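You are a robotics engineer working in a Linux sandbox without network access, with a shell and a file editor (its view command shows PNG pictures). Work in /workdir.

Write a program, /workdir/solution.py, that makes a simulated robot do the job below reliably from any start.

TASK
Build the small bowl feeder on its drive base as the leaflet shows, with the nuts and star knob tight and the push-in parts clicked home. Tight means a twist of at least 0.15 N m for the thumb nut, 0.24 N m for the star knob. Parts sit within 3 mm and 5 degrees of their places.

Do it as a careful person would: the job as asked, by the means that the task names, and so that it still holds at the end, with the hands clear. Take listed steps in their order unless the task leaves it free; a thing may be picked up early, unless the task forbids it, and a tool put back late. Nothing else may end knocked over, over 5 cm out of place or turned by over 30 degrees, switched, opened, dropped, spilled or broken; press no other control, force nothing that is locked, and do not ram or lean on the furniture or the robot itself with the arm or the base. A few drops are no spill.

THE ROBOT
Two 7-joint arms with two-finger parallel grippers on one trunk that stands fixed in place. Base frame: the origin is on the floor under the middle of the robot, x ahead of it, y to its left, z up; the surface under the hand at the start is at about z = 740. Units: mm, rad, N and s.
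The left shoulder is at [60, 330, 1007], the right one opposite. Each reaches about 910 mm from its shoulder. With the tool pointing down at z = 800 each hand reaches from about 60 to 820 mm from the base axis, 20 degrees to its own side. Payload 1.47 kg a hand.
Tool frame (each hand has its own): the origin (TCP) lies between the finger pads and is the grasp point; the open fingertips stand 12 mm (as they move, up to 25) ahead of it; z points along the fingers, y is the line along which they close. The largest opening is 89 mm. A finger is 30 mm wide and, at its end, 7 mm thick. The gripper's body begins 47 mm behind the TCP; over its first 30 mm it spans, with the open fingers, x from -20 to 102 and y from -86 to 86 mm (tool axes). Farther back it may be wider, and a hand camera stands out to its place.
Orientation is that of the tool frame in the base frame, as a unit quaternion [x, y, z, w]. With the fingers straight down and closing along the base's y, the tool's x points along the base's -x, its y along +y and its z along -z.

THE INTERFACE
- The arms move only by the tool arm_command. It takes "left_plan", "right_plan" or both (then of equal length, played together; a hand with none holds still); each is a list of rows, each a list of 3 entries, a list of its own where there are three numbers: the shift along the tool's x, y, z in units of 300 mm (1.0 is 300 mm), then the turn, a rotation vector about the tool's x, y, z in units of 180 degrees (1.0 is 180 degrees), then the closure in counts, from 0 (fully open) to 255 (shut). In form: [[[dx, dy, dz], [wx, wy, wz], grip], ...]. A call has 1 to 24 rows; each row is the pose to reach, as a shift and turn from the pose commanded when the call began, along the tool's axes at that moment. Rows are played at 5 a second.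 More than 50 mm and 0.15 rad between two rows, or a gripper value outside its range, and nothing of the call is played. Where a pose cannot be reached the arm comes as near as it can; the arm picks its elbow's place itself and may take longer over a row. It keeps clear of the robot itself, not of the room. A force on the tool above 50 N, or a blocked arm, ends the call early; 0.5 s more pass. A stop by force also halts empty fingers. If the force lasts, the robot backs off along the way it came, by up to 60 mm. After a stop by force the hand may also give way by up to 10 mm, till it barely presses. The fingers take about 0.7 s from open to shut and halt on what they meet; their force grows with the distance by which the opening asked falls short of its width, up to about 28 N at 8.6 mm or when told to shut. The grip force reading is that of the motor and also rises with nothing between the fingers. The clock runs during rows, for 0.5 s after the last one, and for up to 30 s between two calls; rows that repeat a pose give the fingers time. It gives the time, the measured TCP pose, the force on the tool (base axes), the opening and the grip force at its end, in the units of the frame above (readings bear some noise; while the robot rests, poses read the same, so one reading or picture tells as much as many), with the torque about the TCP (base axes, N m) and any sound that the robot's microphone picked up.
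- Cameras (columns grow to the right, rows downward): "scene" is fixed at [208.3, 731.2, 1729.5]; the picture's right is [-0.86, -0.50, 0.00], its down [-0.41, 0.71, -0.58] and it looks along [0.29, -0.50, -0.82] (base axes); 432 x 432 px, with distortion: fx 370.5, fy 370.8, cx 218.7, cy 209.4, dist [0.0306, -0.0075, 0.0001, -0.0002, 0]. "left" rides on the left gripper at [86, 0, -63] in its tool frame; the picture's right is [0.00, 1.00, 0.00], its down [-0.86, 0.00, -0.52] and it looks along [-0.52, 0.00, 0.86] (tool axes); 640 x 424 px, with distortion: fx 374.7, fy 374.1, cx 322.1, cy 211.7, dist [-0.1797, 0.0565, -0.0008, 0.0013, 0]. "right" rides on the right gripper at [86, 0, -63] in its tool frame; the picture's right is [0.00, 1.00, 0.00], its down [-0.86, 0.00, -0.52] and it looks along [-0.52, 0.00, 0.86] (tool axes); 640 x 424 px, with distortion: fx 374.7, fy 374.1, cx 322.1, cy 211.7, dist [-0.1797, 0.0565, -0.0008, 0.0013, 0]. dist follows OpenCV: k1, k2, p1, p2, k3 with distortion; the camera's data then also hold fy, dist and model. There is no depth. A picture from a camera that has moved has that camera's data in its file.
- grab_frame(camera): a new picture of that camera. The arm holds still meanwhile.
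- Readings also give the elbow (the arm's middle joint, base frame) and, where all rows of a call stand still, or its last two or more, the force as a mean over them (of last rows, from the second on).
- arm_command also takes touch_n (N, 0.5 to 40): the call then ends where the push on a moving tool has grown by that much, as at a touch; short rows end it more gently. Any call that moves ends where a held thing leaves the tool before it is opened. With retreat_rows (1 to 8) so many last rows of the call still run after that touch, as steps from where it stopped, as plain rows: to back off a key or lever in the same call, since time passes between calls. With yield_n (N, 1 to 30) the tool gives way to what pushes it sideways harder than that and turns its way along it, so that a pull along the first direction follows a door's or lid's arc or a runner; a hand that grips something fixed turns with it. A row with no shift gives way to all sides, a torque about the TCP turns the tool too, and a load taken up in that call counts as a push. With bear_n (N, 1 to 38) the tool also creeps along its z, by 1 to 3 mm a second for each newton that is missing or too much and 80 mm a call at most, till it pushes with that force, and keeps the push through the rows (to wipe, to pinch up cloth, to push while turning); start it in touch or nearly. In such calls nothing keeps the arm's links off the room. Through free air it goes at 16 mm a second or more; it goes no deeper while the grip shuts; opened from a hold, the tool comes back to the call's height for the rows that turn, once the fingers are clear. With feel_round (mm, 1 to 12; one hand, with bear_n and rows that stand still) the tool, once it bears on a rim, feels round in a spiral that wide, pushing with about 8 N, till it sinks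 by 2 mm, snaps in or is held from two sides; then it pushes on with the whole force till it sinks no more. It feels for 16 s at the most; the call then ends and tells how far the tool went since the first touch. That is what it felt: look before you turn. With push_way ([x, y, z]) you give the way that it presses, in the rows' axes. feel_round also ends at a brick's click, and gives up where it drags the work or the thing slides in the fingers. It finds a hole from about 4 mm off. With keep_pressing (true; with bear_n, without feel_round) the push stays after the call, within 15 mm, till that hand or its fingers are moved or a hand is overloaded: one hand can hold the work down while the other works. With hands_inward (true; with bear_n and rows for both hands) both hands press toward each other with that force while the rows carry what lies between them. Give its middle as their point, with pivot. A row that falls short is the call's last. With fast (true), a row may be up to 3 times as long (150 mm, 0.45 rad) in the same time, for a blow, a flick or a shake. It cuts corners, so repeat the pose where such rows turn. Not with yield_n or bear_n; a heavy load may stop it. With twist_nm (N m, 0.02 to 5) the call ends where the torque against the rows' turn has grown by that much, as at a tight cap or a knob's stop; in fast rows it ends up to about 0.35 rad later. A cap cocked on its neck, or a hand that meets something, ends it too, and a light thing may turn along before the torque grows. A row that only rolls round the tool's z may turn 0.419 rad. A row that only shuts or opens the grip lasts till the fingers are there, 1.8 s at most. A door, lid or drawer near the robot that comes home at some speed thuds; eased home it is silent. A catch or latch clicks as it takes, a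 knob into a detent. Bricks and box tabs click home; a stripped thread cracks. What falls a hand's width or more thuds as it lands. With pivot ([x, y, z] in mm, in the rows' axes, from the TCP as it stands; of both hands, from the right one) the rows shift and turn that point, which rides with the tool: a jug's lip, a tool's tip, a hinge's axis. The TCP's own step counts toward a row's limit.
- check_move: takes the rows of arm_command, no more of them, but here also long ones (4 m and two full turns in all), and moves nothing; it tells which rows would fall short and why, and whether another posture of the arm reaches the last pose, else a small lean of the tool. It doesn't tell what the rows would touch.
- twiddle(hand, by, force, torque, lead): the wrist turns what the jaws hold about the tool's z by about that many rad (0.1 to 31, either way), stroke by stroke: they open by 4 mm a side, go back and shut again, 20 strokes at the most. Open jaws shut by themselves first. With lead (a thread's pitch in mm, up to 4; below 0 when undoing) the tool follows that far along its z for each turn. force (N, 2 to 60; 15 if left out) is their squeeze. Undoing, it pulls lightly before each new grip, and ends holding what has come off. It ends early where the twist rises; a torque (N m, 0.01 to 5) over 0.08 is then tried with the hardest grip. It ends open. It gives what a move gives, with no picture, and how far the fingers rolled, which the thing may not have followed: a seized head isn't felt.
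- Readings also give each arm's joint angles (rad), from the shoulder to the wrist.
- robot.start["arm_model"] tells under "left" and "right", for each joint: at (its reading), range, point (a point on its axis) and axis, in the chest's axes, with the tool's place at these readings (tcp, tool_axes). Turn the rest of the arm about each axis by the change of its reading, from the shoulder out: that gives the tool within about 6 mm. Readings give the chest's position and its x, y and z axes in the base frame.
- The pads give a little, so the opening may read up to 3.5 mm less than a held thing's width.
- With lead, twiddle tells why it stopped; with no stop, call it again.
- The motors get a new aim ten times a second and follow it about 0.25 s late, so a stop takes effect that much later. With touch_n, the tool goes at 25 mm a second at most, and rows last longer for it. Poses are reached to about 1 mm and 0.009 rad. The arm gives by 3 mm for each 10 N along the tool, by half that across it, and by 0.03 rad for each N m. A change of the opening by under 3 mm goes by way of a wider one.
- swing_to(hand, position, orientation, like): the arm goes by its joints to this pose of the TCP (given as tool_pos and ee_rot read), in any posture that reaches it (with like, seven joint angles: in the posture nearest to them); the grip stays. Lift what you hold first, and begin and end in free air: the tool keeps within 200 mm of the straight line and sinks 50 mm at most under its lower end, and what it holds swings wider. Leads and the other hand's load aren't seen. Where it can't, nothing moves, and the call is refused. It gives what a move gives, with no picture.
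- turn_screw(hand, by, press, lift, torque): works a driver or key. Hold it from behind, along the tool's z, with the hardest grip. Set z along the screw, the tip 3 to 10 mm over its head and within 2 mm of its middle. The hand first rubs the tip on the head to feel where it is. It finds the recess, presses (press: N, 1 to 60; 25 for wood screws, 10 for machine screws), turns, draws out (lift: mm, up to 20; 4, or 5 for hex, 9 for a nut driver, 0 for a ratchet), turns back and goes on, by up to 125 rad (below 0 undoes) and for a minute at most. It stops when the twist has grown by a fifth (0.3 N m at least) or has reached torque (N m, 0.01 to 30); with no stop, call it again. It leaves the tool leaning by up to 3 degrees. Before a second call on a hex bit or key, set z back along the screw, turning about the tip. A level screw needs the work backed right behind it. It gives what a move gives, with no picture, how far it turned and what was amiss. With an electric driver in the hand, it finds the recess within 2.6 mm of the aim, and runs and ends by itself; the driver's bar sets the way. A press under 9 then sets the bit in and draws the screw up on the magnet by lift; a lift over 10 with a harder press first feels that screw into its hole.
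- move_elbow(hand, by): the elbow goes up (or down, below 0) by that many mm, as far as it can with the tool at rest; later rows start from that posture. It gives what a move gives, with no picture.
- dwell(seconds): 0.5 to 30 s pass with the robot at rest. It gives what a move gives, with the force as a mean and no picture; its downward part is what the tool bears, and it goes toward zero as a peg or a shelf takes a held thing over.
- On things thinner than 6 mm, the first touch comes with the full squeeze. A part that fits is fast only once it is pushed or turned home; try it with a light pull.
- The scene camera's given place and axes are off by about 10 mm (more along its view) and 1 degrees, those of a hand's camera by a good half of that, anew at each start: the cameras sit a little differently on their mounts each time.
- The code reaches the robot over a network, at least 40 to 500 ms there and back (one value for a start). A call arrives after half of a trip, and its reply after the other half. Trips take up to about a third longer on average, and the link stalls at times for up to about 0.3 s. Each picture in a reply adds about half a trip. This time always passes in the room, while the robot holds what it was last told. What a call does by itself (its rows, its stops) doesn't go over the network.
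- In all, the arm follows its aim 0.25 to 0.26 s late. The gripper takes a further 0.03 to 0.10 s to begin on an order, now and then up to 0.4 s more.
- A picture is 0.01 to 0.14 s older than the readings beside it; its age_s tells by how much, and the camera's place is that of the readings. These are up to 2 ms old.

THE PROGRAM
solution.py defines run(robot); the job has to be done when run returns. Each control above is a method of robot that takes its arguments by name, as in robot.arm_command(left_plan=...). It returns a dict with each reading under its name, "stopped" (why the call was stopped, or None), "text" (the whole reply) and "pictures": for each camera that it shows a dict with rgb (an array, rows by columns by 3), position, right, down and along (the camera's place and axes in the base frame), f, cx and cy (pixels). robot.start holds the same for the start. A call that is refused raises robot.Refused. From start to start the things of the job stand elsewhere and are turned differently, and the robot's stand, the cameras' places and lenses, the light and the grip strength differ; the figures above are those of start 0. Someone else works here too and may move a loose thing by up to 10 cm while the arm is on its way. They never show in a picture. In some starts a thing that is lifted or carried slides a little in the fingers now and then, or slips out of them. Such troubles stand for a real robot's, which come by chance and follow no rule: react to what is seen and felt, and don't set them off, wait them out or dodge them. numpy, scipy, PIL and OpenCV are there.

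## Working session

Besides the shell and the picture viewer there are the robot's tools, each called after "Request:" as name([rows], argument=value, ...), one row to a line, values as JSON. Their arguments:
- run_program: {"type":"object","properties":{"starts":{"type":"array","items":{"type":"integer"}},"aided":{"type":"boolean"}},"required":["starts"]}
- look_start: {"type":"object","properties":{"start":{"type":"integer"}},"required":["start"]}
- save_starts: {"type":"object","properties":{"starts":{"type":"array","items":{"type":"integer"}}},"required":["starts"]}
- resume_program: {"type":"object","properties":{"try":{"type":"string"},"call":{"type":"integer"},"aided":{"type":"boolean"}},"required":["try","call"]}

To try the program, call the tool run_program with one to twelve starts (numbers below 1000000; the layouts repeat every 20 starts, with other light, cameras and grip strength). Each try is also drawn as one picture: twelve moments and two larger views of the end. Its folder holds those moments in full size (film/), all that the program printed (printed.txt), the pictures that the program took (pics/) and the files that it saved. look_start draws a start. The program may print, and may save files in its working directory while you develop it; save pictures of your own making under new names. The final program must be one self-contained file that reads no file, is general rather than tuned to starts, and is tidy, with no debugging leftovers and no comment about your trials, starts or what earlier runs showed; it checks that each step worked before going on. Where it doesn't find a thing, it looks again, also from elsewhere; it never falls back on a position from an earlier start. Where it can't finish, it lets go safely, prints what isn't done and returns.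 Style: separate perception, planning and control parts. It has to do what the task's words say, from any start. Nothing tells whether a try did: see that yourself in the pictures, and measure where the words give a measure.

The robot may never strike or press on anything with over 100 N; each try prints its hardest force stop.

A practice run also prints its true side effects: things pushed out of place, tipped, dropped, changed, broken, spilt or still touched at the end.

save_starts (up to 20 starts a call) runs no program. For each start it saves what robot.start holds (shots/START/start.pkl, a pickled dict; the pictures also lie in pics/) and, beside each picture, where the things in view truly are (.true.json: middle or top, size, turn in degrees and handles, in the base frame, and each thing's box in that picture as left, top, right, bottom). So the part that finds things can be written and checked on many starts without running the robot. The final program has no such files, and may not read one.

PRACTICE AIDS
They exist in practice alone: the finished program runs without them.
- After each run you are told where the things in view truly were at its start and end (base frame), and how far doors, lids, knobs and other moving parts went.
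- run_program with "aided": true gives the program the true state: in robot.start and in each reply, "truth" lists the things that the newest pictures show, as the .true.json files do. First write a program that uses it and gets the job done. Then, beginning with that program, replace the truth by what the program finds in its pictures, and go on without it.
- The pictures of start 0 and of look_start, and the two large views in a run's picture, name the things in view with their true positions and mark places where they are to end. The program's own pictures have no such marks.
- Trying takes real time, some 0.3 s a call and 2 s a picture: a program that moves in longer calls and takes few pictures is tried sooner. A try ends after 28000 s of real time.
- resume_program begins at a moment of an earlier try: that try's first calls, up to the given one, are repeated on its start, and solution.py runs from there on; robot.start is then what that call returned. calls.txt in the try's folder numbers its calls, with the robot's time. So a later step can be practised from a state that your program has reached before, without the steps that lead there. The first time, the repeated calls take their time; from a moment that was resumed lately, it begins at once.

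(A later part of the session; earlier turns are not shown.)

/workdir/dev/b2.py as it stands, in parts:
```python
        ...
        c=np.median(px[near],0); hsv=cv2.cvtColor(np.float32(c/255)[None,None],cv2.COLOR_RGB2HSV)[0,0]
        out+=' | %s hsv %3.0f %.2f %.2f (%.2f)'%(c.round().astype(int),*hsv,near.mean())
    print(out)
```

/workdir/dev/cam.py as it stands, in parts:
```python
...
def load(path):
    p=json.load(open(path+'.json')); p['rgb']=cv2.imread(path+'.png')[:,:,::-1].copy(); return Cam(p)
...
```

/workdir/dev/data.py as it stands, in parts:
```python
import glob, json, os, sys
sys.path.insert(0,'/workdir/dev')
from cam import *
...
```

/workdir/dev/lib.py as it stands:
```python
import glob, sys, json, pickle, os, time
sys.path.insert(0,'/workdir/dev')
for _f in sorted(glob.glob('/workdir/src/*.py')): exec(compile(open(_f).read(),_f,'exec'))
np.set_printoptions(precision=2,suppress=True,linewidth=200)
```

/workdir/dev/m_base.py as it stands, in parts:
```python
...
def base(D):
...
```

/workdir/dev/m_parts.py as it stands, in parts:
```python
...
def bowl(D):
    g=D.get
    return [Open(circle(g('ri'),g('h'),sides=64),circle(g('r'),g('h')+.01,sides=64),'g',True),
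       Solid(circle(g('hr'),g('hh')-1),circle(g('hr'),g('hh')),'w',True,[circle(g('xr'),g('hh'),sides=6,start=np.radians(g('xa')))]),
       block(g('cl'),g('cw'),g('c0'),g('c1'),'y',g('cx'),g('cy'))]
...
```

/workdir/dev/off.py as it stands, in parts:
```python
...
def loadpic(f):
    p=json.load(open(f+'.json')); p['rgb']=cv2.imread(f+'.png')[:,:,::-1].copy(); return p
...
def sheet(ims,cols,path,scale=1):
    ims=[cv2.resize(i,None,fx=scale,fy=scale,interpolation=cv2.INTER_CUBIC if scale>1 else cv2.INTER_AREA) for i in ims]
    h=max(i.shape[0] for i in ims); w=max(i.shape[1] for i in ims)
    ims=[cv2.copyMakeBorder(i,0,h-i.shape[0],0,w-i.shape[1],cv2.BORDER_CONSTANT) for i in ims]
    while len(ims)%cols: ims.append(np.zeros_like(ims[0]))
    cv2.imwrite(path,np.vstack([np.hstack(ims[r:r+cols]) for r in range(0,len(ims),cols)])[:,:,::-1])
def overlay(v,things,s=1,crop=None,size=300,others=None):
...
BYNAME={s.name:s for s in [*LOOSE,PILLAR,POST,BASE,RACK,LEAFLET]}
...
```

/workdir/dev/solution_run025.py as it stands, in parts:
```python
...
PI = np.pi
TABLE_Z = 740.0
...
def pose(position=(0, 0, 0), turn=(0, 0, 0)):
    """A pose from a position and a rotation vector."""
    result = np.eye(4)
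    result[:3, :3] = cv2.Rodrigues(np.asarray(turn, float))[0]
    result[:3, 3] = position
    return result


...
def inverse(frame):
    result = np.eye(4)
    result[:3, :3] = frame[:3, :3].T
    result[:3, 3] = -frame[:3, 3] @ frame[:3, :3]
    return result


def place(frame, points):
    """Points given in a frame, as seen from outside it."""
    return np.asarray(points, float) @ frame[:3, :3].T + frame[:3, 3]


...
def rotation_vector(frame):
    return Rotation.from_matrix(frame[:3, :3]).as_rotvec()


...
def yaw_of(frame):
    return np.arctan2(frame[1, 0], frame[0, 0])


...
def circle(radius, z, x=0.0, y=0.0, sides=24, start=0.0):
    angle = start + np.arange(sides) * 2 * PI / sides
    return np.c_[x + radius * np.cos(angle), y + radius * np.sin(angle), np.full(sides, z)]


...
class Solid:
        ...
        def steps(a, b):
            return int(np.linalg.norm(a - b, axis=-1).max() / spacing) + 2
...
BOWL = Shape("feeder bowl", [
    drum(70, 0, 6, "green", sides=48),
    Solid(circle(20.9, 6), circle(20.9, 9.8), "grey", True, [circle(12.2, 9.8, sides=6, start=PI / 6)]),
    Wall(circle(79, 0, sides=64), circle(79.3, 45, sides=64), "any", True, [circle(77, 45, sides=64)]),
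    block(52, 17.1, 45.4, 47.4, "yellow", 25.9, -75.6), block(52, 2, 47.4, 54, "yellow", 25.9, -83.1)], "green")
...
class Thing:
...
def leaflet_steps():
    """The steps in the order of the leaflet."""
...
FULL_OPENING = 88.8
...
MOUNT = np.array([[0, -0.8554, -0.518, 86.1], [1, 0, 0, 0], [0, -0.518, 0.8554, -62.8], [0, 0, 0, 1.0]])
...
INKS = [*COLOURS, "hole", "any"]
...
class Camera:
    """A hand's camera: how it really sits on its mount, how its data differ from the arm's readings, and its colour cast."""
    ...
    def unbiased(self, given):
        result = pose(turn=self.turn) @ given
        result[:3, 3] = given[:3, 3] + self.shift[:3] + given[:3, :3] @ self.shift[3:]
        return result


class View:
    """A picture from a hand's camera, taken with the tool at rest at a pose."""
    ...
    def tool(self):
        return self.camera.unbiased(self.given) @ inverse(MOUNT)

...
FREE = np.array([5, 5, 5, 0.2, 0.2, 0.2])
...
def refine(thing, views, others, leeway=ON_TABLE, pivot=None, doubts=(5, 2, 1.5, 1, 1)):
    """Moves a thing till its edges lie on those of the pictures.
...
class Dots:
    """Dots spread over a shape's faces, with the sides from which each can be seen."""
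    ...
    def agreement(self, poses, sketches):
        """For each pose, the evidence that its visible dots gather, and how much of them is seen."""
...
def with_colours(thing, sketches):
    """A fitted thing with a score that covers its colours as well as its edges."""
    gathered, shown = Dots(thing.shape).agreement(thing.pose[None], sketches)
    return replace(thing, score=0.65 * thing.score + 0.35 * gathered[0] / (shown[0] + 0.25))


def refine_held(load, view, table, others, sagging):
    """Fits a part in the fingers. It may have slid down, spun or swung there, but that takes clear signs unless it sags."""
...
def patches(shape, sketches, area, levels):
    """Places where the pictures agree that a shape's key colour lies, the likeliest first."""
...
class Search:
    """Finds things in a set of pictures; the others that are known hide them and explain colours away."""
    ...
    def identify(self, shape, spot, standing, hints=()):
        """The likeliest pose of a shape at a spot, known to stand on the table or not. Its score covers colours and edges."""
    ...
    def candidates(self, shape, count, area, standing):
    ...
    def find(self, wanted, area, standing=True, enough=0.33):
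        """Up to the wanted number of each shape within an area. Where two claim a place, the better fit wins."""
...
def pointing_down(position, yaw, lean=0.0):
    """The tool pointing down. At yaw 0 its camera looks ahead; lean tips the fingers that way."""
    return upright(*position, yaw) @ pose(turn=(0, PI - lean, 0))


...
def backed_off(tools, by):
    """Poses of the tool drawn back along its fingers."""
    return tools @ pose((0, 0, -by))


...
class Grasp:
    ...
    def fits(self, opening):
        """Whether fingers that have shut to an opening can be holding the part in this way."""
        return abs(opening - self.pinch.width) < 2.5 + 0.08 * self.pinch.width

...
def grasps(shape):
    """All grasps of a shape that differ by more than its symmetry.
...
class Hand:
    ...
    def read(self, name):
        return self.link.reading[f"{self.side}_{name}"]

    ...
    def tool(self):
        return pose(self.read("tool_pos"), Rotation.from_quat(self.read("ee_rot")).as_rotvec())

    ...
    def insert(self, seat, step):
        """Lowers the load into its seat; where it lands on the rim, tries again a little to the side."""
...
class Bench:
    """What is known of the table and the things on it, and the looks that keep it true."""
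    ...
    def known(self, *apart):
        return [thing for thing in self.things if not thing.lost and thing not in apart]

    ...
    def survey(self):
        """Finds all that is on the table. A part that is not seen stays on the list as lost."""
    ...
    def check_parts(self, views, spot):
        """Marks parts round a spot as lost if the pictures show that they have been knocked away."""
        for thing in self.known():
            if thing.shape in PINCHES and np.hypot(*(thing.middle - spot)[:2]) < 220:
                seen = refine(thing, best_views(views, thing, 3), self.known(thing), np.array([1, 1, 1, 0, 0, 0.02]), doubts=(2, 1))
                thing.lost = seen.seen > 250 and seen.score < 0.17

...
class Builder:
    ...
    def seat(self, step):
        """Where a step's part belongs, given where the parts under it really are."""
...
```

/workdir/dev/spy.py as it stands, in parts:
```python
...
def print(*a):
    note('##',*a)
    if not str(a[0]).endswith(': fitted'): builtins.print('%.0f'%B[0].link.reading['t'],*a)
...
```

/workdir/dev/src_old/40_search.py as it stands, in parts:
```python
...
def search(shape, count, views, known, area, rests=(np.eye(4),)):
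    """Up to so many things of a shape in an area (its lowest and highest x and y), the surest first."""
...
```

View /workdir/runs/025_start61/film.png

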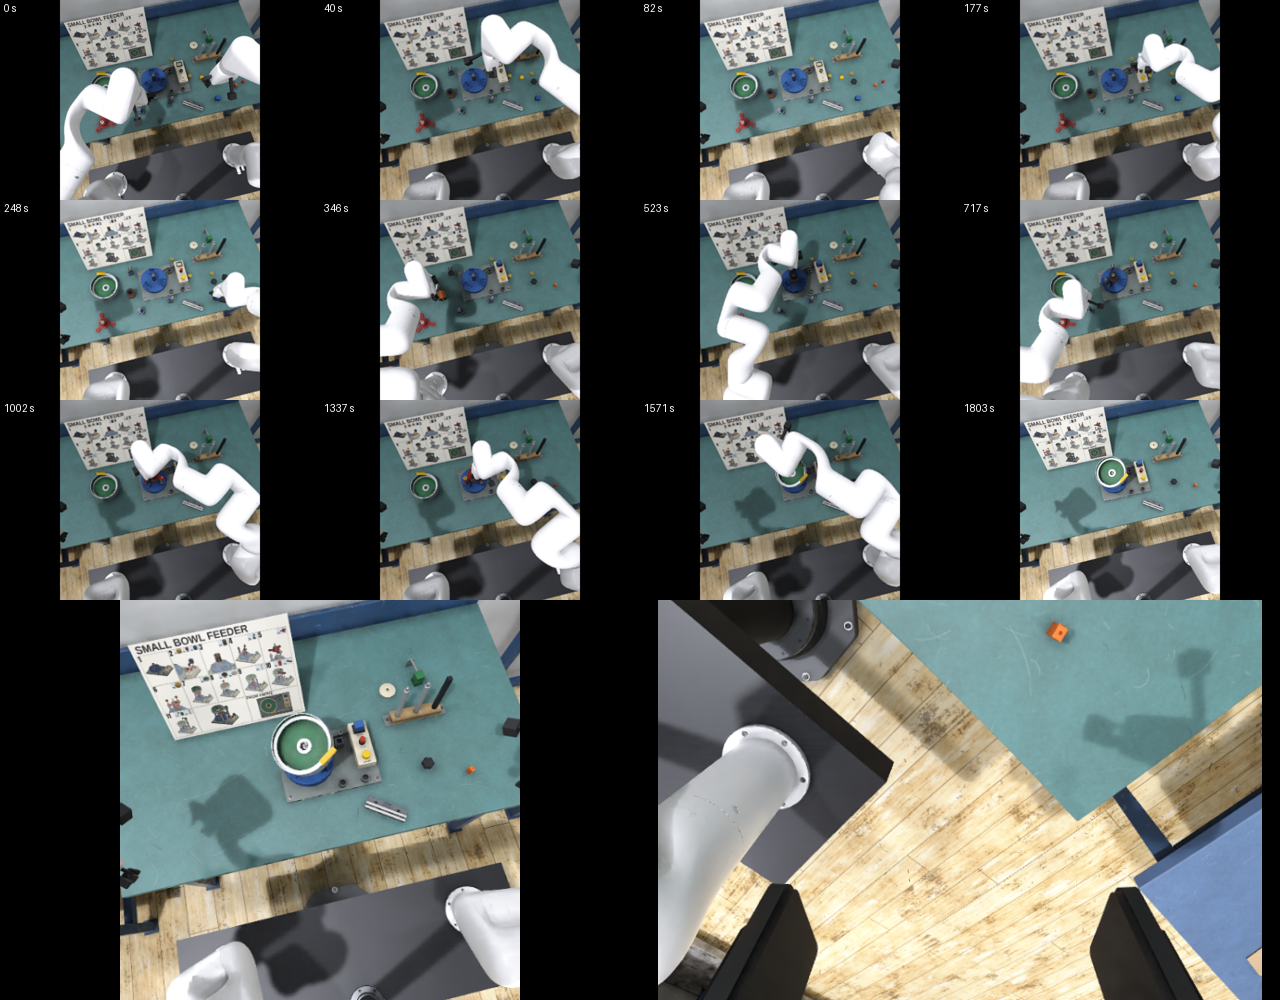

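```bash
cd /workdir; ls runs/025_start61 runs/025_start61/film; ls runs/025_start61/pics | grep png | wc -l; cat runs/025_start61/printed.txt | tail -12 | cut -c1-200; head -5 runs/025_start61/calls.txt | cut -c1-250; grep -n -i "force on\|heard\|thud" runs/025_start61/calls.txt | cut -c1-250 | head
```

```text
runs/025_start61:
calls.txt
film
film.png
pics
printed.txt
solution.py

runs/025_start61/film:
00_0s.png
01_40s.png
02_82s.png
03_177s.png
04_248s.png
05_346s.png
06_523s.png
07_717s.png
08_1002s.png
09_1337s.png
10_1571s.png
11_1803s.png
113
spring pack: the spring pack did not find its seat; setting it down
spring pack: fitted
armature plate: fitted
thumb nut: fitted
thumb nut: fitted
thumb nut: fitted
feeder bowl: the feeder bowl slipped out of the fingers; trying again
feeder bowl: the feeder bowl met nothing in its seat; setting it down
feeder bowl: the feeder bowl slipped out of the fingers; trying again
feeder bowl: the right arm did not get through: stopped in row 9 (right hand): the force on the tool passed its limit at 55 N (the readings are from after the stop); the commanded pose is now the meas
Stopping: the spring pack is nowhere to be seen.
Not fitted: magnet coil, spring pack, spring pack, spring pack, armature plate, thumb nut, thumb nut, thumb nut, feeder bowl, centre cone, star knob, rail pillar, rail pillar, feed rail, rail sensor, 
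1 2.3 s swing_to
2 5.0 s swing_to
3 7.7 s arm_command
4 8.8 s dwell
5 8.9 s grab_frame
```

```bash
cd /workdir && ls runs/025_start61/pics | grep png | tail -45 | tr '\n' ' '; grep -n grab runs/025_start61/calls.txt | awk '{printf "%d:%s@%s ", NR,$1,$2}' | tr ' ' '\n' | tail -42 | tr '\n' ' '; cat > /tmp/s.py <<'E'
import sys; sys.path.insert(0,'/workdir/dev')
from off import *
d,a,b,cols,sc,out=sys.argv[1],int(sys.argv[2]),int(sys.argv[3]),int(sys.argv[4]),float(sys.argv[5]),sys.argv[6]
fs=[f for f in sorted(glob.glob('/workdir/runs/%s/pics/*.png'%d),key=lambda f:int(os.path.basename(f).split('_')[0])) if not os.path.basename(f).startswith('000')]
ims=[]
for k in range(a,b+1):
    im=cv2.imread(fs[k-1])[:,:,::-1].copy(); cv2.putText(im,'%d %s'%(k,os.path.basename(fs[k-1])),(5,25),0,0.9,(255,0,255),2); ims.append(im)
sheet(ims,cols,out,sc)
E
python /tmp/s.py 025_start61 73 88 4 0.6 v/r61a.png
```

```text
535_right.png 551_right.png 555_right.png 563_right.png 572_right.png 585_right.png 589_left.png 599_left.png 602_left.png 605_left.png 609_left.png 616_left.png 626_left.png 629_left.png 632_left.png 642_right.png 645_right.png 648_right.png 656_left.png 661_left.png 664_left.png 668_right.png 672_right.png 677_left.png 680_left.png 684_left.png 687_left.png 694_right.png 697_right.png 701_right.png 704_right.png 711_left.png 715_left.png 721_left.png 725_left.png 732_right.png 736_right.png 740_right.png 744_right.png 748_right.png 751_right.png 754_right.png 757_right.png 760_right.png 765_right.png 69:512:512@1190.0 70:521:521@1200.5 71:532:532@1361.5 72:536:536@1371.2 73:546:546@1392.6 74:549:549@1398.7 75:552:552@1404.7 76:555:555@1415.3 77:562:562@1429.1 78:572:572@1454.2 79:575:575@1460.2 80:578:578@1466.3 81:587:587@1499.8 82:590:590@1506.0 83:593:593@1512.3 84:601:601@1533.0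 85:606:606@1541.7 86:609:609@1547.7 87:613:613@1565.8 88:616:616@1572.4 89:621:621@1592.2 90:624:624@1596.4 91:628:628@1605.3 92:631:631@1609.7 93:638:638@1622.9 94:641:641@1627.2 95:645:645@1636.1 96:648:648@1640.3 97:654:654@1668.0 98:658:658@1676.5 99:664:664@1686.8 100:668:668@1695.5 101:675:675@1710.5 102:679:679@1719.2 103:683:683@1728.2 104:687:687@1736.6 105:690:690@1758.7 106:693:693@1763.1 107:696:696@1767.6 108:699:699@1772.1 109:702:702@1776.5 110:707:707@1783.3 
```

View /workdir/v/r61a.png

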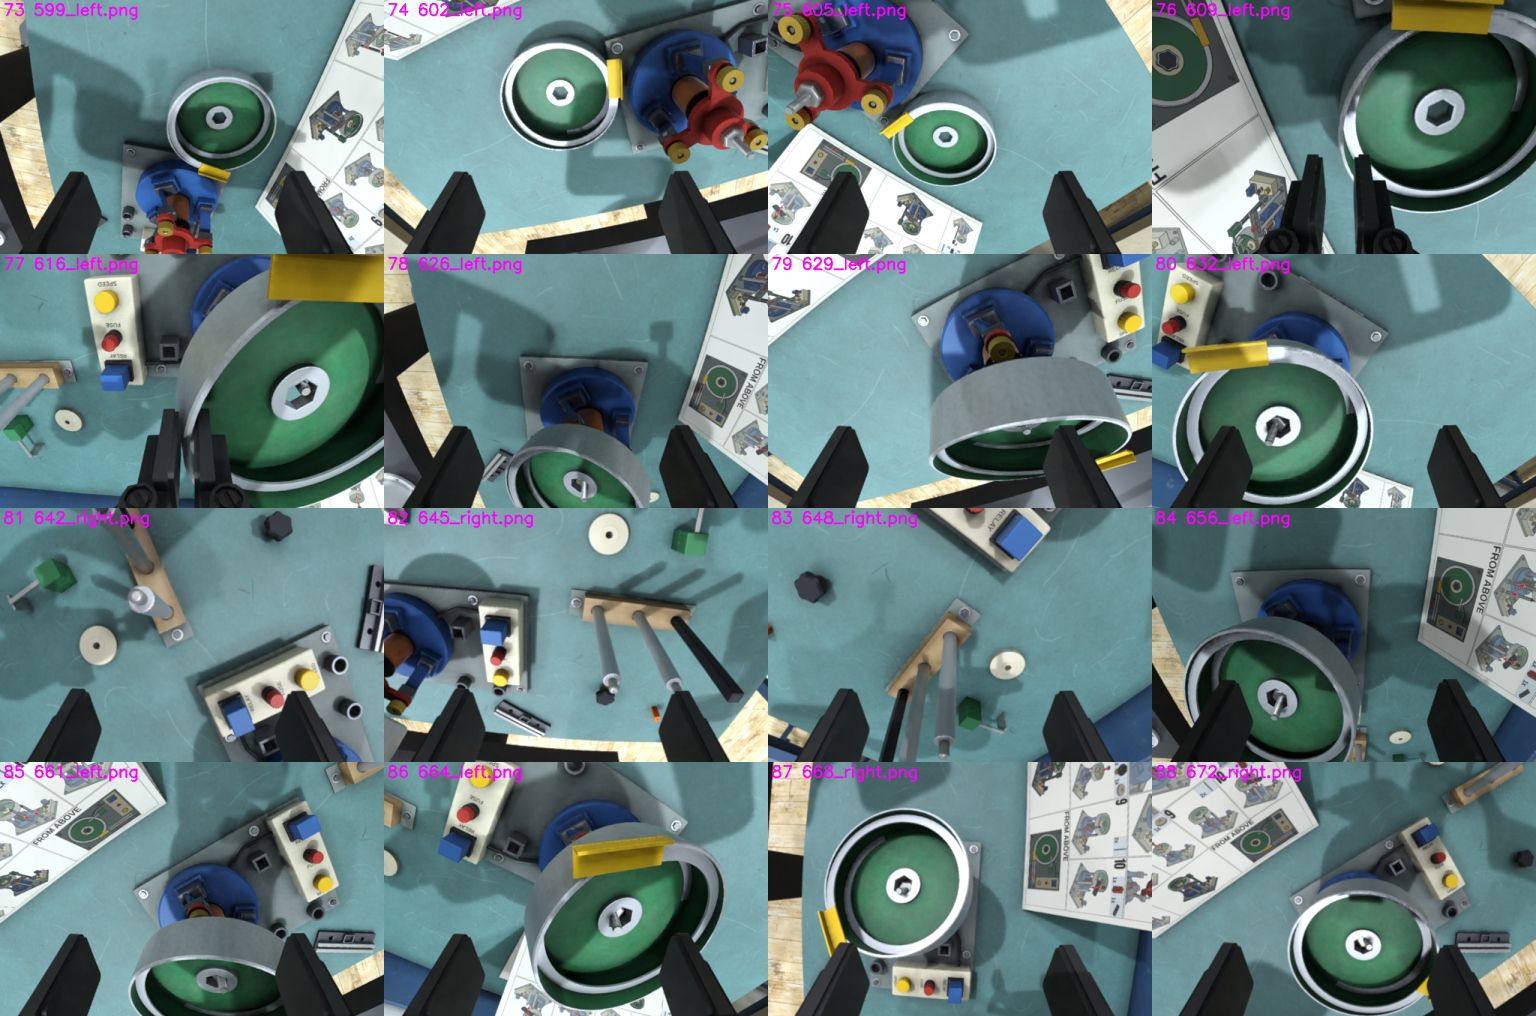

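```bash
cd /workdir && cat > dev/recon.py <<'E'
# state of a run without the spy, rebuilt from its pictures
from off import *
class Recon:
    def __init__(s,name):
        s.fs=[f[:-4] for f in sorted(glob.glob('/workdir/runs/%s/pics/*.png'%name),key=lambda f:int(os.path.basename(f).split('_')[0])) if not os.path.basename(f).startswith('000')]
        s.cams={'left':Camera(),'right':Camera()}; s.v={}; k=0
        for hand,side in (('left',1),('right',-1)):
            for y,facing in ((386,1),(66,1),(254,-1),(574,-1)):
                k+=1; s.v[k]=View(loadpic(s.fs[k-1]),s.cams[hand],pointing_down([510,y*side,1080],facing*side*PI/2),FULL_OPENING)
        s.bench=b=Bench([None,None]); cache='/tmp/recon_%s.pkl'%name
        if os.path.exists(cache):
            b.table,things,offs=pickle.load(open(cache,'rb')); b.things=[Thing(BYNAME[n],p) for n,p in things]; b.base=b.things[0]
            for h in offs: s.cams[h].offset=offs[h]
        else:
            nxt=iter([(9,10,11),(12,13,14)])
            b.overview=lambda:[s[k] for k in range(1,9)]; b.looks_at=lambda *a,**k:[s[k] for k in next(nxt)]
            b.survey(); pickle.dump((b.table,[(t.shape.name,t.pose) for t in b.things],{h:c.offset for h,c in s.cams.items()}),open(cache,'wb'))
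    def __getitem__(s,n):
        n,opening=n if isinstance(n,tuple) else (n,FULL_OPENING)
        if n not in s.v or opening!=FULL_OPENING:
            p=loadpic(s.fs[n-1]); c=s.cams[s.fs[n-1].split('_')[-1]]
            given=pose(p['position'],Rotation.from_matrix(np.transpose([p['right'],p['down'],p['along']])).as_rotvec())
            s.v[n]=View(p,c,c.unbiased(given)@inverse(MOUNT),opening)
        return s.v[n]
    def built(s,count):
        s.steps=leaflet_steps(); s.parts={}
        for step in s.steps:
            s.parts[step]=t=[t for t in s.bench.things if t.shape is step.shape and t not in s.parts.values()][0]
            if len(s.parts)<=count: t.pose=s.bench.base.pose@step.seat; t.fitted=True
        return s
def pz(T): return '%s tilt %.0f yaw %.0f'%((T[:3,3]-[0,0,740]).round(1),np.degrees(np.arccos(T[2,2].clip(-1,1))),np.degrees(yaw_of(T)))
E
cat > /tmp/c.py <<'E'
import sys; sys.path.insert(0,'/workdir/dev')
from recon import *
r=Recon('025_start61').built(11); b=r.bench; print(pz(b.base.pose))
step=r.steps[11]; bowl=r.parts[step]; bowl.lost=True; seat=b.base.pose@step.seat
views=[r[k] for k in (78,79,80)]
for v in views: print(v.tool[:3,3])
last=np.r_[seat[:2,3],770]
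b.check_parts(views,last); print([t.shape.name for t in b.things if t.lost])
S=Search(views,b.table,b.known()); near=np.array([last[:2]-250,last[:2]+250])
print(patches(BOWL,S.sketches.values(),near,TABLE_Z+np.arange(6,215,8))[:5])
for c in S.candidates(BOWL,1,near,False): print(pz(c.pose),c.score)
f=S.identify(BOWL,place(seat,BOWL.centre),False,[Thing(BOWL,seat)]); print('hint',pz(f.pose),f.score)
h=r[77,4.0]; print(h.tool[:3,3], pz(h.tool))
sheet([overlay(v,[f]) for v in views],3,'v/r61b.png',0.8)
E
OMP_NUM_THREADS=1 python /tmp/c.py; sed -n 556,575p runs/025_start61/calls.txt
```

```text
[580.1   5.5   0. ] tilt 0 yaw 0
[552.72 163.33 999.03]
[639.64  33.38 997.03]
[482.77  25.65 998.23]
['armature plate', 'feeder bowl', 'spring pack', 'spring pack', 'spring pack', 'thumb nut', 'thumb nut']
[[ 642.08 -244.49  802.  ]
 [ 534.08   10.51  906.  ]
 [ 759.08  -67.49  746.  ]
 [ 330.08  100.51  746.  ]
 [ 702.08  130.51  746.  ]]
[ 636.5 -238.    78.9] tilt 90 yaw -151 0.41695531808289144
[592.  -22.9  79.2] tilt 90 yaw 122 0.23896533752272206
[690.6 -60.9  57.8] tilt 121 yaw -66 0.34935657990306057
[246.3  50.   78.9] tilt 90 yaw -130 0.11025814846507423
[662.4 106.2  78.5] tilt 85 yaw -54 0.10292166229678952
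hint [593.5 -22.3  78.9] tilt 90 yaw 121 0.23482793857833956
[580.41 -72.34 980.93] [580.4 -72.3 240.9] tilt 180 yaw -179
556 1419.6 s arm_command
557 1420.7 s arm_command
558 1421.7 s arm_command
559 1422.8 s arm_command
560 1427.7 s arm_command
561 1428.9 s dwell
562 1429.1 s grab_frame
563 1431.2 s arm_command
564 1433.0 s arm_command
565 1434.1 s arm_command
566 1435.1 s arm_command
567 1439.2 s arm_command
568 1442.5 s arm_command
569 1449.2 s arm_command
570 1452.9 s arm_command
571 1454.0 s dwell
572 1454.2 s grab_frame
573 1459.0 s arm_command
574 1460.1 s dwell
575 1460.2 s grab_frame
```

```bash
cd /workdir && ls runs/025_start66/pics | grep png | wc -l; python /tmp/s.py 025_start66 84 93 4 0.6 v/r66a.png 2>&1 | tail -1; cat dev/reloc.py
```

```text
101
# replays the first stage(s) of each relocation
import sys; sys.path.insert(0,'/workdir/dev')
from off import *
from multiprocessing import Pool
def pz(T): return '%s tilt %.0f'%((T[:3,3]-[0,0,740]).round(1),np.degrees(np.arccos(T[2,2].clip(-1,1))))
def events(name):
    L=open('/workdir/runs/%s/trace.txt'%name).read().split('\n'); out=[]
    for l in L:
        m=re.search(r'relocate (.*) pic (\d+) \[(.*)\]',l)
        if m: cur=[m[1],int(m[2]),np.array(m[3].split(),float)]
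        m=re.search(r'relocated (.*) \[(.*)\] tilt (\d+) yaw (\S+) pic (\d+)',l)
        if m: out.append((name,*cur,np.array(m[2].split(),float),int(m[3]),int(m[5])))
    return out
def job(e):
    name,sh,a,last,res,tilt,b=e; r=Run(name); shape=BYNAME[sh]; t0=time.time()
    views=[r[n] for n in range(a,min(b,a+5)+1)]; v=views[-1]; table=v.m['table']
    known=[t for t in v.things if not t.lost]
    anywhere=table-[[shape.extent,0],[0,0]]; near=np.array([last[:2]-250,last[:2]+250]).clip(*anywhere)
    out='%s %-13s was %s tilt %d (%d pics) |'%(name,sh,res,tilt,b-a+1)
    for f in Search(views[:3],table,known).find({shape:1},near,standing=False,enough=0.25):
        out+=' %s %.2f'%(pz(f.pose),f.score)
        if len(views)>3:
            f=Search(best_views(views,f,5),table,known).identify(shape,f.middle,False,[f]); out+=' -> %s %.2f'%(pz(f.pose),f.score)
        out+=' el %.1f'%f.elevation+' DIFF'*bool(np.linalg.norm(f.pose[:3,3]-[0,0,740]-res)>2)
    print(out,'%.0fs'%(time.time()-t0),flush=True)
if __name__=='__main__':
    cv2.setNumThreads(1)
    ev=[e for p in sys.argv[1:] for d in sorted(glob.glob('/workdir/runs/'+p)) for e in events(os.path.basename(d))[:7]]
    print(len(ev))
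    with Pool(2) as p: p.map(job,ev,1)
```

```bash
cd /workdir && cat > /tmp/c.py <<'E'
import sys; sys.path.insert(0,'/workdir/dev')
from recon import *
r=Recon('025_start61').built(11); b=r.bench
step=r.steps[11]; bowl=r.parts[step]; bowl.lost=True; seat=b.base.pose@step.seat
views=[r[k] for k in (78,79,80)]
S=Search(views,b.table,b.known()); sk=list(S.sketches.values())
best=None
for dz in (0,8,16):
  for lean in np.vstack([[0,0,0],circle(0.2,0,sides=4)]):
    f=refine(Thing(BOWL,seat@pose((0,0,dz),lean)),views,b.known(),FREE,None,(16,10,6,4,2,1.5,1,1)); print(dz,lean,pz(f.pose),'%.2f %.2f'%(f.score,with_colours(f,sk).score),Dots(BOWL).agreement(f.pose[None],sk))
    if best is None or f.score>best.score: best=f
g=INKS.index('green')
sheet([overlay(v,[best]) for v in views]+[np.dstack([s.fits[0],s.fits[g],np.uint8(255*s.novelty)]) for s in sk],3,'v/r61b.png',0.7)
E
OMP_NUM_THREADS=1 python /tmp/c.py
```

```text
0 [0. 0. 0.] [581.8  -1.1 142.4] tilt 1 yaw -92 0.13 0.10 (array([0.07]), array([1.97]))
0 [0.2 0.  0. ] [578.8  12.8 143.1] tilt 11 yaw -87 0.15 0.19 (array([0.6]), array([1.95]))
0 [0.  0.2 0. ] [582.9   4.6 138.3] tilt 9 yaw -89 0.13 0.12 (array([0.24]), array([2.2]))
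0 [-0.2  0.   0. ] [568.6   8.4 155.3] tilt 12 yaw -92 0.14 0.11 (array([0.12]), array([1.89]))
0 [-0.  -0.2  0. ] [582.4   0.9 146.3] tilt 12 yaw -88 0.15 0.13 (array([0.22]), array([2.28]))
8 [0. 0. 0.] [586.3   3.4 146.6] tilt 3 yaw -91 0.13 0.11 (array([0.15]), array([2.25]))
8 [0.2 0.  0. ] [580.9  10.  148.1] tilt 12 yaw -89 0.14 0.19 (array([0.6]), array([1.88]))
8 [0.  0.2 0. ] [570.6   9.5 157.3] tilt 13 yaw -91 0.14 0.12 (array([0.15]), array([1.47]))
8 [-0.2  0.   0. ] [572.4   8.7 159.7] tilt 14 yaw -87 0.13 0.09 (array([0.01]), array([1.81]))
8 [-0.  -0.2  0. ] [586.1   6.  151.3] tilt 13 yaw -85 0.14 0.11 (array([0.14]), array([2.16]))
16 [0. 0. 0.] [577.2  13.1 167.2] tilt 2 yaw -92 0.14 0.10 (array([0.06]), array([1.6]))
16 [0.2 0.  0. ] [571.8   8.4 156.5] tilt 9 yaw -90 0.15 0.23 (array([0.76]), array([1.78]))
16 [0.  0.2 0. ] [568.5   6.  161. ] tilt 9 yaw -92 0.13 0.10 (array([0.07]), array([1.4]))
16 [-0.2  0.   0. ] [572.3   8.7 159.2] tilt 14 yaw -88 0.14 0.09 (array([-0.01]), array([1.8]))
16 [-0.  -0.2  0. ] [585.8   1.8 155.4] tilt 12 yaw -84 0.13 0.10 (array([0.08]), array([1.77]))
```

View /workdir/v/r61b.png

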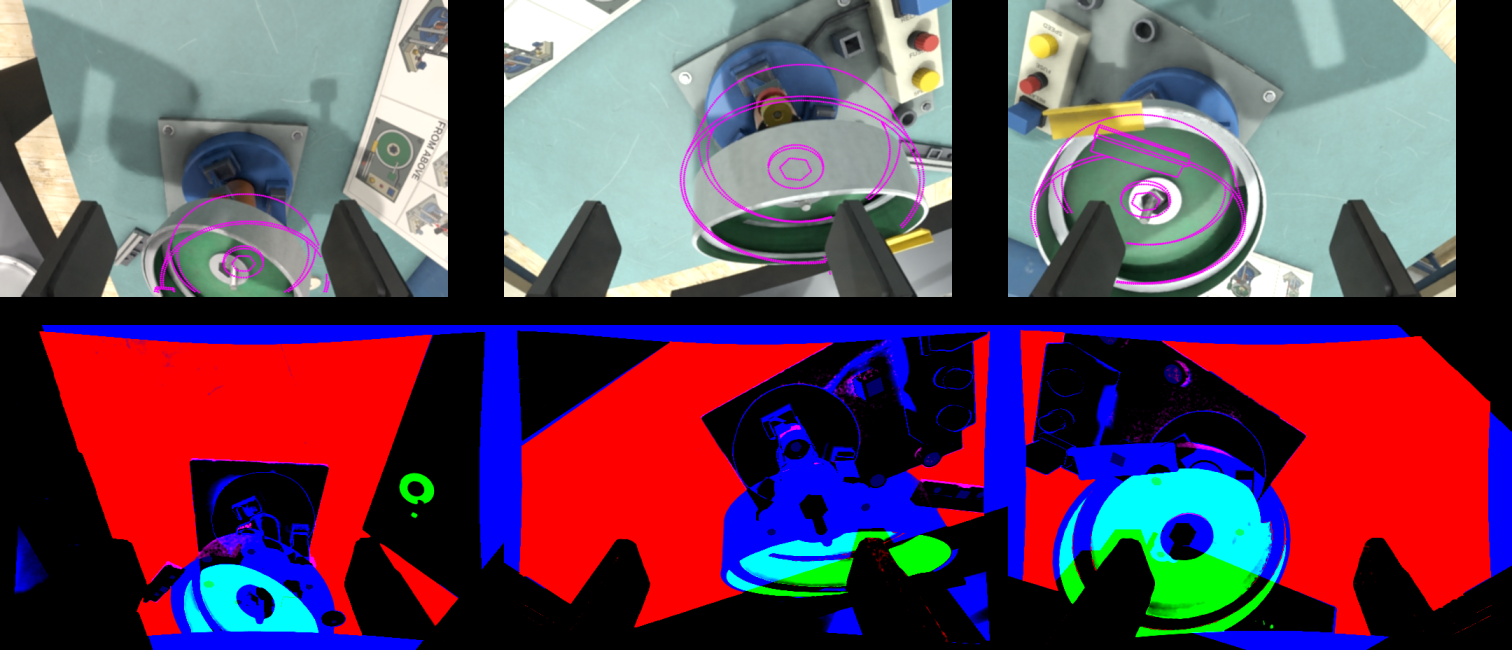

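```bash
cd /workdir && python - <<'E'
import glob,re
for f in sorted(glob.glob('runs/02[0-4]_*/trace.txt')):
    L=open(f).read().split('\n'); cur=None; hs=[]
    for i,l in enumerate(L):
        m=re.search(r' pick ([a-z ]+) \[',l)
        if m: cur=m.group(1); hs=[]
        if cur=='feeder bowl':
            if 'held pic' in l or 'feel' in l or 'gripped' in l: hs.append(re.sub(r'\s+',' ',l[11:]).replace(' held pic','').replace('feel ','').replace('gripped','g').strip())
            if hs and ('inspect' in l or '##' in l): print(f[5:16].replace('_start','_'),' | '.join(re.sub(r'F \[.*, (\S+)\]',r'F\1',h) for h in hs[:1]+hs[1:2]+hs[3:]),l[11:60]*('##' in l)); hs=[]
E
grep -h "met nothing" runs/*/printed.txt runs/*/trace.txt | cut -c1-120 | sort | uniq | head; grep -l "bowl slipped" runs/*/printed.txt
```

```text
020_16 g 5.7 | 58 [ 0. -0.4 1.1] [ 1.3 -0.2 -0.3] 0.44 3209 | 3 [0.3 0. 0.4] F-4.2 w 5.7 | 8 [-0.5 0.1 -0.4] F2.1 w 5.7 
020_18 g 5.4 | 60 [-2.8 0.8 0.6] [-1.6 -2.4 0.3] 0.37 2346 | 3 [-0.2 -0.3 10. ] F-4.7 w 5.5 | 3 [ 1.4 -0.6 9.3] F-4.0 w 5.5 | 3 [1.2 0.6 9.9] F-4.1 w 5.5 | 3 [-0.4 1.2 9.5] F-4.4 w 5.5 | 3 [-0.5 -0.8 9.2] F-4.0 w 5.5 | 3 [ 0.3 -1.2 9.6] F-5.5 w 5.5 | 3 [ 2.5 -0.6 10. ] F-4.6 w 5.5 | 3 [0.8 1.4 9.6] F-4.7 w 5.5 | 3 [-0.5 2.7 9.8] F-4.9 w 5.5 | 3 [-2.1 1. 9.3] F-4.7 w 5.5 | 3 [-1.1 -0.9 9.9] F-3.1 w 5.5 | 3 [-0.1 -2.4 9.6] F-4.0 w 5.5 | 3 [ 2. -2.7 10. ] F-4.9 w 5.5 ## feeder bowl: the feeder bowl did not find its 
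020_18 g 5.8 | 64 [-3.1 0.9 0.9] [-1.6 -2.4 -2.1] 0.38 2399 | 3 [-0.1 -0.4 9.3] F-4.0 w 5.8 | 3 [1.1 0.1 9.9] F-4.7 w 5.8 | 3 [0.3 0.2 9.4] F-4.1 w 5.8 | 3 [-0.7 0. 9.9] F-4.9 w 5.8 | 3 [-0.5 -0.7 10.3] F-4.6 w 5.8 | 3 [ 0.5 -2. 9.8] F-4.0 w 5.8 | 3 [ 2.4 -0.7 9.6] F-4.5 w 5.8 | 3 [1.3 1.9 9.7] F-4.1 w 5.8 | 3 [-1. 1.8 9.6] F-4.2 w 5.8 | 3 [-1.9 0.7 8. ] F-5.0 w 5.8 | 3 [-2.1 -1.8 9.3] F-4.9 w 5.8 | 3 [-0.8 -2.7 10.2] F-4.5 w 5.8 | 3 [ 1.6 -2.8 9.5] F-2.6 w 5.8 ## feeder bowl: the feeder bowl did not find its 
020_18 g 5.8 | 68 [-1.5 0.9 0.8] [-1.5 -2.1 -1.5] 0.38 2368 | 3 [-0.2 -0.5 9.6] F-4.4 w 5.8 | 3 [ 0.2 -0.6 9.1] F-3.6 w 5.8 | 3 [ 0.7 1. 10.1] F-4.9 w 5.8 | 3 [-1. 0.6 9.5] F-4.0 w 5.8 | 3 [-0.6 -0.5 9.8] F-4.2 w 5.8 | 3 [ 0.8 -0.2 9. ] F-3.4 w 5.8 | 3 [ 2.9 -0.6 9.8] F-3.1 w 5.8 | 3 [2.3 1. 9.7] F-4.6 w 5.8 | 3 [-0.8 1.6 9.6] F-3.9 w 5.8 | 3 [-2.3 0.7 9.5] F-4.7 w 5.8 | 3 [-2.2 -0.7 0.9] F-4.6 w 5.8 | 8 [-2.1 -1.2 -1. ] F3.1 w 5.8 
020_19 g 5.5 | 58 [-1.4 0.9 0.5] [-1.2 -0.1 -0.5] 0.44 2463 | 3 [-0.2 -0.2 0.5] F-2.9 w 5.5 | 8 [-0.8 -0.5 0. ] F2.3 w 5.5 
020_25 g 5.5 | 58 [-0.2 0.9 0.9] [-1.2 0.2 -0.1] 0.48 2515 | 3 [-0.5 -0.2 0.4] F-2.9 w 5.5 | 8 [-0.3 -0.9 -1.4] F2.5 w 5.5 
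020_29 g 5.5 | 63 [ 0.3 -0.7 1. ] [ 1.1 -0. -0.4] 0.42 3013 | 3 [-0.3 -0.9 0. ] F-4.3 w 5.5 | 8 [-0.3 -0.9 -0.8] F2.0 w 5.5 
020_31 g 5.6 | 65 [ 0.6 -1. 8.9] [ 2.1 -0.4 -0.8] 0.47 2555 | 3 [ 0.2 -0.2 0.2] F-3.1 w 5.6 | 8 [ 0.1 -1. -1.1] F2.7 w 5.6 
020_32 g 5.6 | 62 [ 0.3 -0.9 1.1] [ 1.3 0.1 -0.2] 0.34 2707 | 3 [-0.5 -0.7 0.4] F-3.4 w 5.6 | 8 [-0.9 -0.7 -0.6] F3.2 w 5.6 
020_33 g 5.5 | 63 [0.1 1.1 0.9] [-1.2 0.1 0.2] 0.38 2531 | 3 [ 0.7 -0.8 0.5] F-5.1 w 5.5 | 8 [-0.4 -0.7 -0. ] F-0.2 w 5.5 
020_34 g 5.3 | 58 [ 0.6 -0.6 0.8] [ 1.4 -0.1 -0.5] 0.50 3218 | 3 [0.1 0.1 0.4] F-2.9 w 5.3 | 8 [-0.8 -0.4 -0.7] F2.9 w 5.3 
020_35 g 5.7 | 58 [0.4 0.9 0.9] [-1.1 0.2 0.3] 0.42 2532 | 3 [-0.5 0. 0.6] F-4.1 w 5.7 | 8 [-0.1 -0.9 -0.8] F2.6 w 5.7 
022_38 g 5.5 | 77 [-0.6 0.8 1.3] [-1.2 0. -0.1] 0.49 2444 | 3 [ 0.6 -0.1 8.6] F-3.8 w 5.5 | 3 [-0.4 0.5 0.1] F-5.1 w 5.5 | 8 [-0.2 -0.3 -0.9] F2.7 w 5.5 
022_40 g 5.7 | 63 [-0.1 -0.8 1. ] [ 1.2 0.2 -0.5] 0.41 2453 | 3 [0.7 0.3 0.4] F-3.9 w 5.7 | 8 [ 0.1 0.1 -0.2] F-2.6 w 5.7 
022_41 g 5.8 | 58 [ 0.1 -0.9 1.2] [ 1.1 -0.2 -0.3] 0.42 2800 | 3 [-0.4 -0.2 0. ] F-3.4 w 5.8 | 8 [-0.8 -0.8 -0.9] F2.1 w 5.8 
022_42 g 5.3 ## feeder bowl: the feeder bowl slipped out of th
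022_42 g 5.4 | 84 [-0.1 -0.8 0.9] [ 1.2 0. -0.4] 0.42 2917 | 3 [-0.4 0. -0.1] F-4.6 w 5.4 | 8 [-0.9 -0.5 -0.9] F2.3 w 5.4 
022_43 g 5.8 | 62 [-0.9 1. 0.8] [-1.2 0.2 -0.3] 0.46 2653 | 3 [ 0.5 -0.2 0.3] F-4.7 w 5.8 | 8 [ 0.1 -0.9 -0.9] F2.5 w 5.8 
022_44 g 5.7 ## feeder bowl: the feeder bowl slipped out of th
022_44 g 5.7 | 102 [-1.2 -0.6 1. ] [1.3 0.1 0.7] 0.47 2821 | 3 [ 0. -0.2 0.1] F-3.0 w 5.7 | 8 [ 0.9 -0.2 -1.1] F2.0 w 5.7 
022_46 g 5.6 | 62 [0.8 1.1 0.9] [-1.2 0. 0.3] 0.52 2271 | 3 [ 0.5 -1.3 8.1] F-3.3 w 5.6 | 3 [-0.4 0.1 0.6] F-4.8 w 5.6 | 8 [-0.8 -0.4 -0.2] F2.5 w 5.6 
022_47 g 5.5 | 68 [-0.1 1.1 1.1] [-1.2 0.1 0.3] 0.49 2451 | 3 [ 0.8 -0.4 0.4] F-2.9 w 5.5 | 8 [ 0.2 -0.9 -0.9] F3.6 w 5.5 
022_48 g 5.6 | 61 [ 0.5 -0.9 1.1] [ 1.1 0. -0.5] 0.40 2504 | 3 [-0.1 -0.7 0.3] F-5.9 w 5.6 | 8 [-0.4 -0.9 -0.9] F1.4 w 5.6 
022_50 g 5.8 | 80 [-0.6 -0.7 5.1] [ 1.4 -0.2 0.5] 0.43 3283 | 3 [ 0.2 -0.1 0.1] F-4.5 w 5.8 | 8 [-0.3 -0.5 -1.4] F2.3 w 5.8 
022_53 g 5.7 | 58 [-0.2 -0.9 0.5] [ 1.3 -0. 0.1] 0.45 2462 | 3 [ 0.1 -0. 1.1] F-4.0 w 5.7 | 8 [ 0.3 -0.8 -0.2] F2.6 w 5.7 
023_21 g 5.5 | 58 [ 0.7 -0.6 1.2] [ 1.1 0.1 -0.4] 0.42 2573 | 3 [ 0.2 0. -0.5] F-1.0 w 5.5 | 8 [ 0. -0.2 -0.8] F1.4 w 5.5 
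023_22 g 5.6 | 62 [-0.3 -0.6 1.2] [ 1.1 0.1 -0.1] 0.35 2667 | 3 [ 0.5 -0.8 0. ] F-3.2 w 5.6 | 8 [-0. -0.9 -0.7] F1.9 w 5.6 
023_39 g 5.4 | 66 [0.1 0.9 0.6] [-1.3 0.1 0.1] 0.47 2508 | 3 [-0.1 -0.8 0.7] F-4.1 w 5.4 | 8 [-0.4 -0.4 0.1] F-2.5 w 5.4 
023_45 g 5.7 | 62 [0.7 0.8 1.4] [-1. 0.3 0.6] 0.48 2441 | 3 [ 0.2 -0.1 -0.2] F-3.6 w 5.7 | 8 [ 0.4 -1.2 -1.3] F2.5 w 5.7 
023_49 g 5.5 | 58 [ 0.4 -0.8 0.5] [1.6 0.1 0. ] 0.40 2466 | 3 [-0.8 -0.5 0.8] F-3.9 w 5.5 | 8 [-1.1 -0.9 -0.3] F2.3 w 5.5 
023_52 g 5.7 | 58 [-0.1 1.2 0.9] [-1. 0.1 -0. ] 0.53 2175 | 3 [0.8 0.2 7.9] F-4.1 w 5.7 | 3 [-0.4 -0.3 2. ] F-5.1 w 5.7 | 8 [-0.1 -0.7 -0.6] F2.3 w 5.7 
023_54 g 5.5 ## feeder bowl: the feeder bowl slipped out of th
023_54 g 5.7 | 102 [-1.2 -1. 1.2] [-0.1 -0.1 0.9] 0.35 2572 | 3 [-0.1 0.9 6.2] F-5.5 w 5.7 | 5 [-0.2 -0. -1.2] F-0.7 w 5.7 | 8 [-0.4 -0.5 -2.4] F6.0 w 5.7 
023_55 g 5.7 | 58 [-0.1 0.9 1.2] [-1.3 0.3 0. ] 0.46 2680 | 3 [ 0.3 -0.4 0.2] F-4.9 w 5.7 | 8 [ 0.5 -0.8 -0.3] F0.9 w 5.7 
023_56 g 5.3 | 73 [ 1.2 -0.9 1.2] [ 1.4 -0.1 -0.9] 0.53 3115 | 3 [0.3 0.8 8.8] F-3.6 w 5.3 | 3 [-0.6 -0. 0.2] F-3.0 w 5.3 | 8 [-0.5 -0.5 -1.1] F2.1 w 5.3 
023_57 g 5.8 | 65 [-1.4 2. 7.3] [-4.4 -0.8 -1.6] 0.39 3053 | 3 [-0.6 -1.1 -0.1] F-3.4 w 6.1 | 8 [-0.7 -1.4 -1. ] F-0.2 w 5.7 
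023_68 g 5.8 | 61 [0. 1. 1.3] [-1.1 0.1 0.5] 0.50 2298 | 3 [ 0.9 -0.6 -0.4] F-2.9 w 5.8 | 8 [ 0.5 -0.9 -1. ] F3.3 w 5.8 
024_23 g 5.5 | 63 [0.4 1.1 1. ] [-1.2 0.2 0.4] 0.49 2485 | 3 [ 0.1 -0.6 1. ] F-4.4 w 5.5 | 8 [ 0.3 -1.3 -0.5] F2.8 w 5.5 
024_24 g 5.6 | 58 [-0.9 0.7 1.3] [-1.2 0.1 -0.5] 0.50 2443 | 3 [-0.1 0.1 -0.3] F-3.2 w 5.6 | 8 [-0.2 -0.1 -1. ] F2.9 w 5.6 
024_26 g 5.9 | 62 [0.6 1. 0.5] [-1.6 -0.1 -0.3] 0.45 2631 | 3 [-0.6 0. 1.3] F-3.2 w 5.9 | 8 [-0.3 -0.8 -0. ] F2.6 w 5.9 
024_27 g 5.6 | 62 [0. 1. 0.7] [-1.2 0.2 0. ] 0.51 2465 | 3 [-0.3 -0.8 0.4] F-3.8 w 5.6 | 8 [-0.5 -1. -0.8] F2.0 w 5.6 
024_28 g 5.7 | 104 [-0.5 0.7 1.2] [-1.1 0.1 -0.5] 0.51 2340 | 3 [ 0. -0.5 -0.3] F-3.3 w 5.7 | 8 [ 0.1 -1. -0.7] F1.7 w 5.7 
024_30 g 5.7 | 58 [ 0.4 -0.6 1.1] [ 1.3 0.1 -0.1] 0.35 2589 | 3 [-0.4 -0.4 -0. ] F-5.0 w 5.7 | 8 [-0.2 -0.8 -0.9] F2.3 w 5.7 
024_36 g 5.6 | 62 [ 0.5 -0.7 0.9] [ 1.2 -0.1 -0.3] 0.51 2806 | 3 [0.2 0.4 0.5] F-4.8 w 5.6 | 8 [-0.1 -0.7 -1. ] F2.7 w 5.6 
024_45 g 5.3 | 84 [-0.8 0.6 1.4] [-1.1 0.3 -0.3] 0.46 2483 | 3 [-0. 0.1 -0. ] F-4.2 w 5.3 | 8 [-0. -0.1 -1. ] F2.2 w 5.3 
024_51 g 5.6 | 76 [-0.5 -0.9 1. ] [1.1 0. 0.4] 0.42 2545 | 3 [ 0.4 -0.4 0.5] F-3.9 w 5.6 | 8 [ 0.4 -1. -0.5] F-1.7 w 5.6 
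024_58 g 5.7 | 58 [0.6 1. 0.8] [-1.1 0.1 0.8] 0.46 2583 | 3 [ 0.4 -0.6 -0.2] F-4.6 w 5.7 | 8 [ 0.3 -0.4 -1.1] F2.8 w 5.7 
024_59 g 5.4 | 68 [ 0.4 -0.8 1.3] [ 1.5 -0.1 -0.4] 0.45 3090 | 3 [-0.2 -0.1 -0.2] F-3.9 w 5.4 | 8 [ 0.1 -0.7 -1.2] F2.4 w 5.4 
024_60 g 5.6 | 73 [-0.1 -0.8 1.3] [1.1 0.1 0.3] 0.35 2681 | 3 [-0.4 0.5 0.4] F-4.0 w 5.6 | 8 [-0.2 -0.1 -1.1] F2.1 w 5.6 
 654  1924 ## rail pillar: the rail pillar met nothing in its seat; setting it down
1924 rail pillar: the rail pillar met nothing in its seat; setting it down
feeder bowl: the feeder bowl met nothing in its seat; setting it down
runs/022_start42/printed.txt
runs/022_start44/printed.txt
runs/023_start54/printed.txt
runs/025_start61/printed.txt
```

```bash
cd /workdir && cat > /tmp/d.py <<'E'
import sys; sys.path.insert(0,'/workdir/dev')
from recon import *
r=Recon('025_start61').built(11); b=r.bench
step=r.steps[11]; bowl=r.parts[step]; bowl.lost=True; seat=b.base.pose@step.seat
views=[r[k] for k in (73,74,75)]
f=Search(views,b.table,b.known()).find({BOWL:1},b.table,False)[0]; print(pz(f.pose),f.score)
v=r[76,15.0]; f=refine(f,[v],b.known(),doubts=(8,4,2,1.5,1,1)); print(pz(f.pose),f.score,pz(v.tool))
rel=inverse(f.pose)@v.tool
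g=min(grasps(BOWL),key=lambda g:np.abs(backed_off(g.pose,g.standoff)-rel).sum()); print(g.pose,g.cost,rel)
h=r[77,4.0]; load=Thing(BOWL,inverse(g.pose)); seen=refine_held(load,h,b.table,b.known(),True)
print((seen.middle-load.middle).round(1),np.degrees(rotation_vector(seen.pose@inverse(load.pose))).round(1),seen.score, pz(h.tool@seen.pose))
sheet([overlay(v,[f],1.3),overlay(h,[Thing(BOWL,h.tool@seen.pose)],1.3)],2,'v/r61c.png')
E
OMP_NUM_THREADS=1 python /tmp/d.py
```

```text
[616.3 176.3   0. ] tilt 0 yaw -11 0.6171037796697825
[616.4 176.5   0. ] tilt 0 yaw -11 0.49880652730897024 [693.5 159.7 104.3] tilt 180 yaw -101
[[-0.   -1.   -0.   78.  ]
 [-0.99  0.   -0.12 -9.54]
 [ 0.12  0.   -0.99 48.57]
 [ 0.    0.    0.    1.  ]] 2.4444444444444446 [[ -0.01  -1.     0.    78.88]
 [ -1.     0.01  -0.01  -1.64]
 [  0.01  -0.    -1.   104.3 ]
 [  0.     0.     0.     1.  ]]
[-0.  0.  0.] [-0.  0.  0.] 0.1688885713359478 [594.6   5.8 193.7] tilt 7 yaw -89
```

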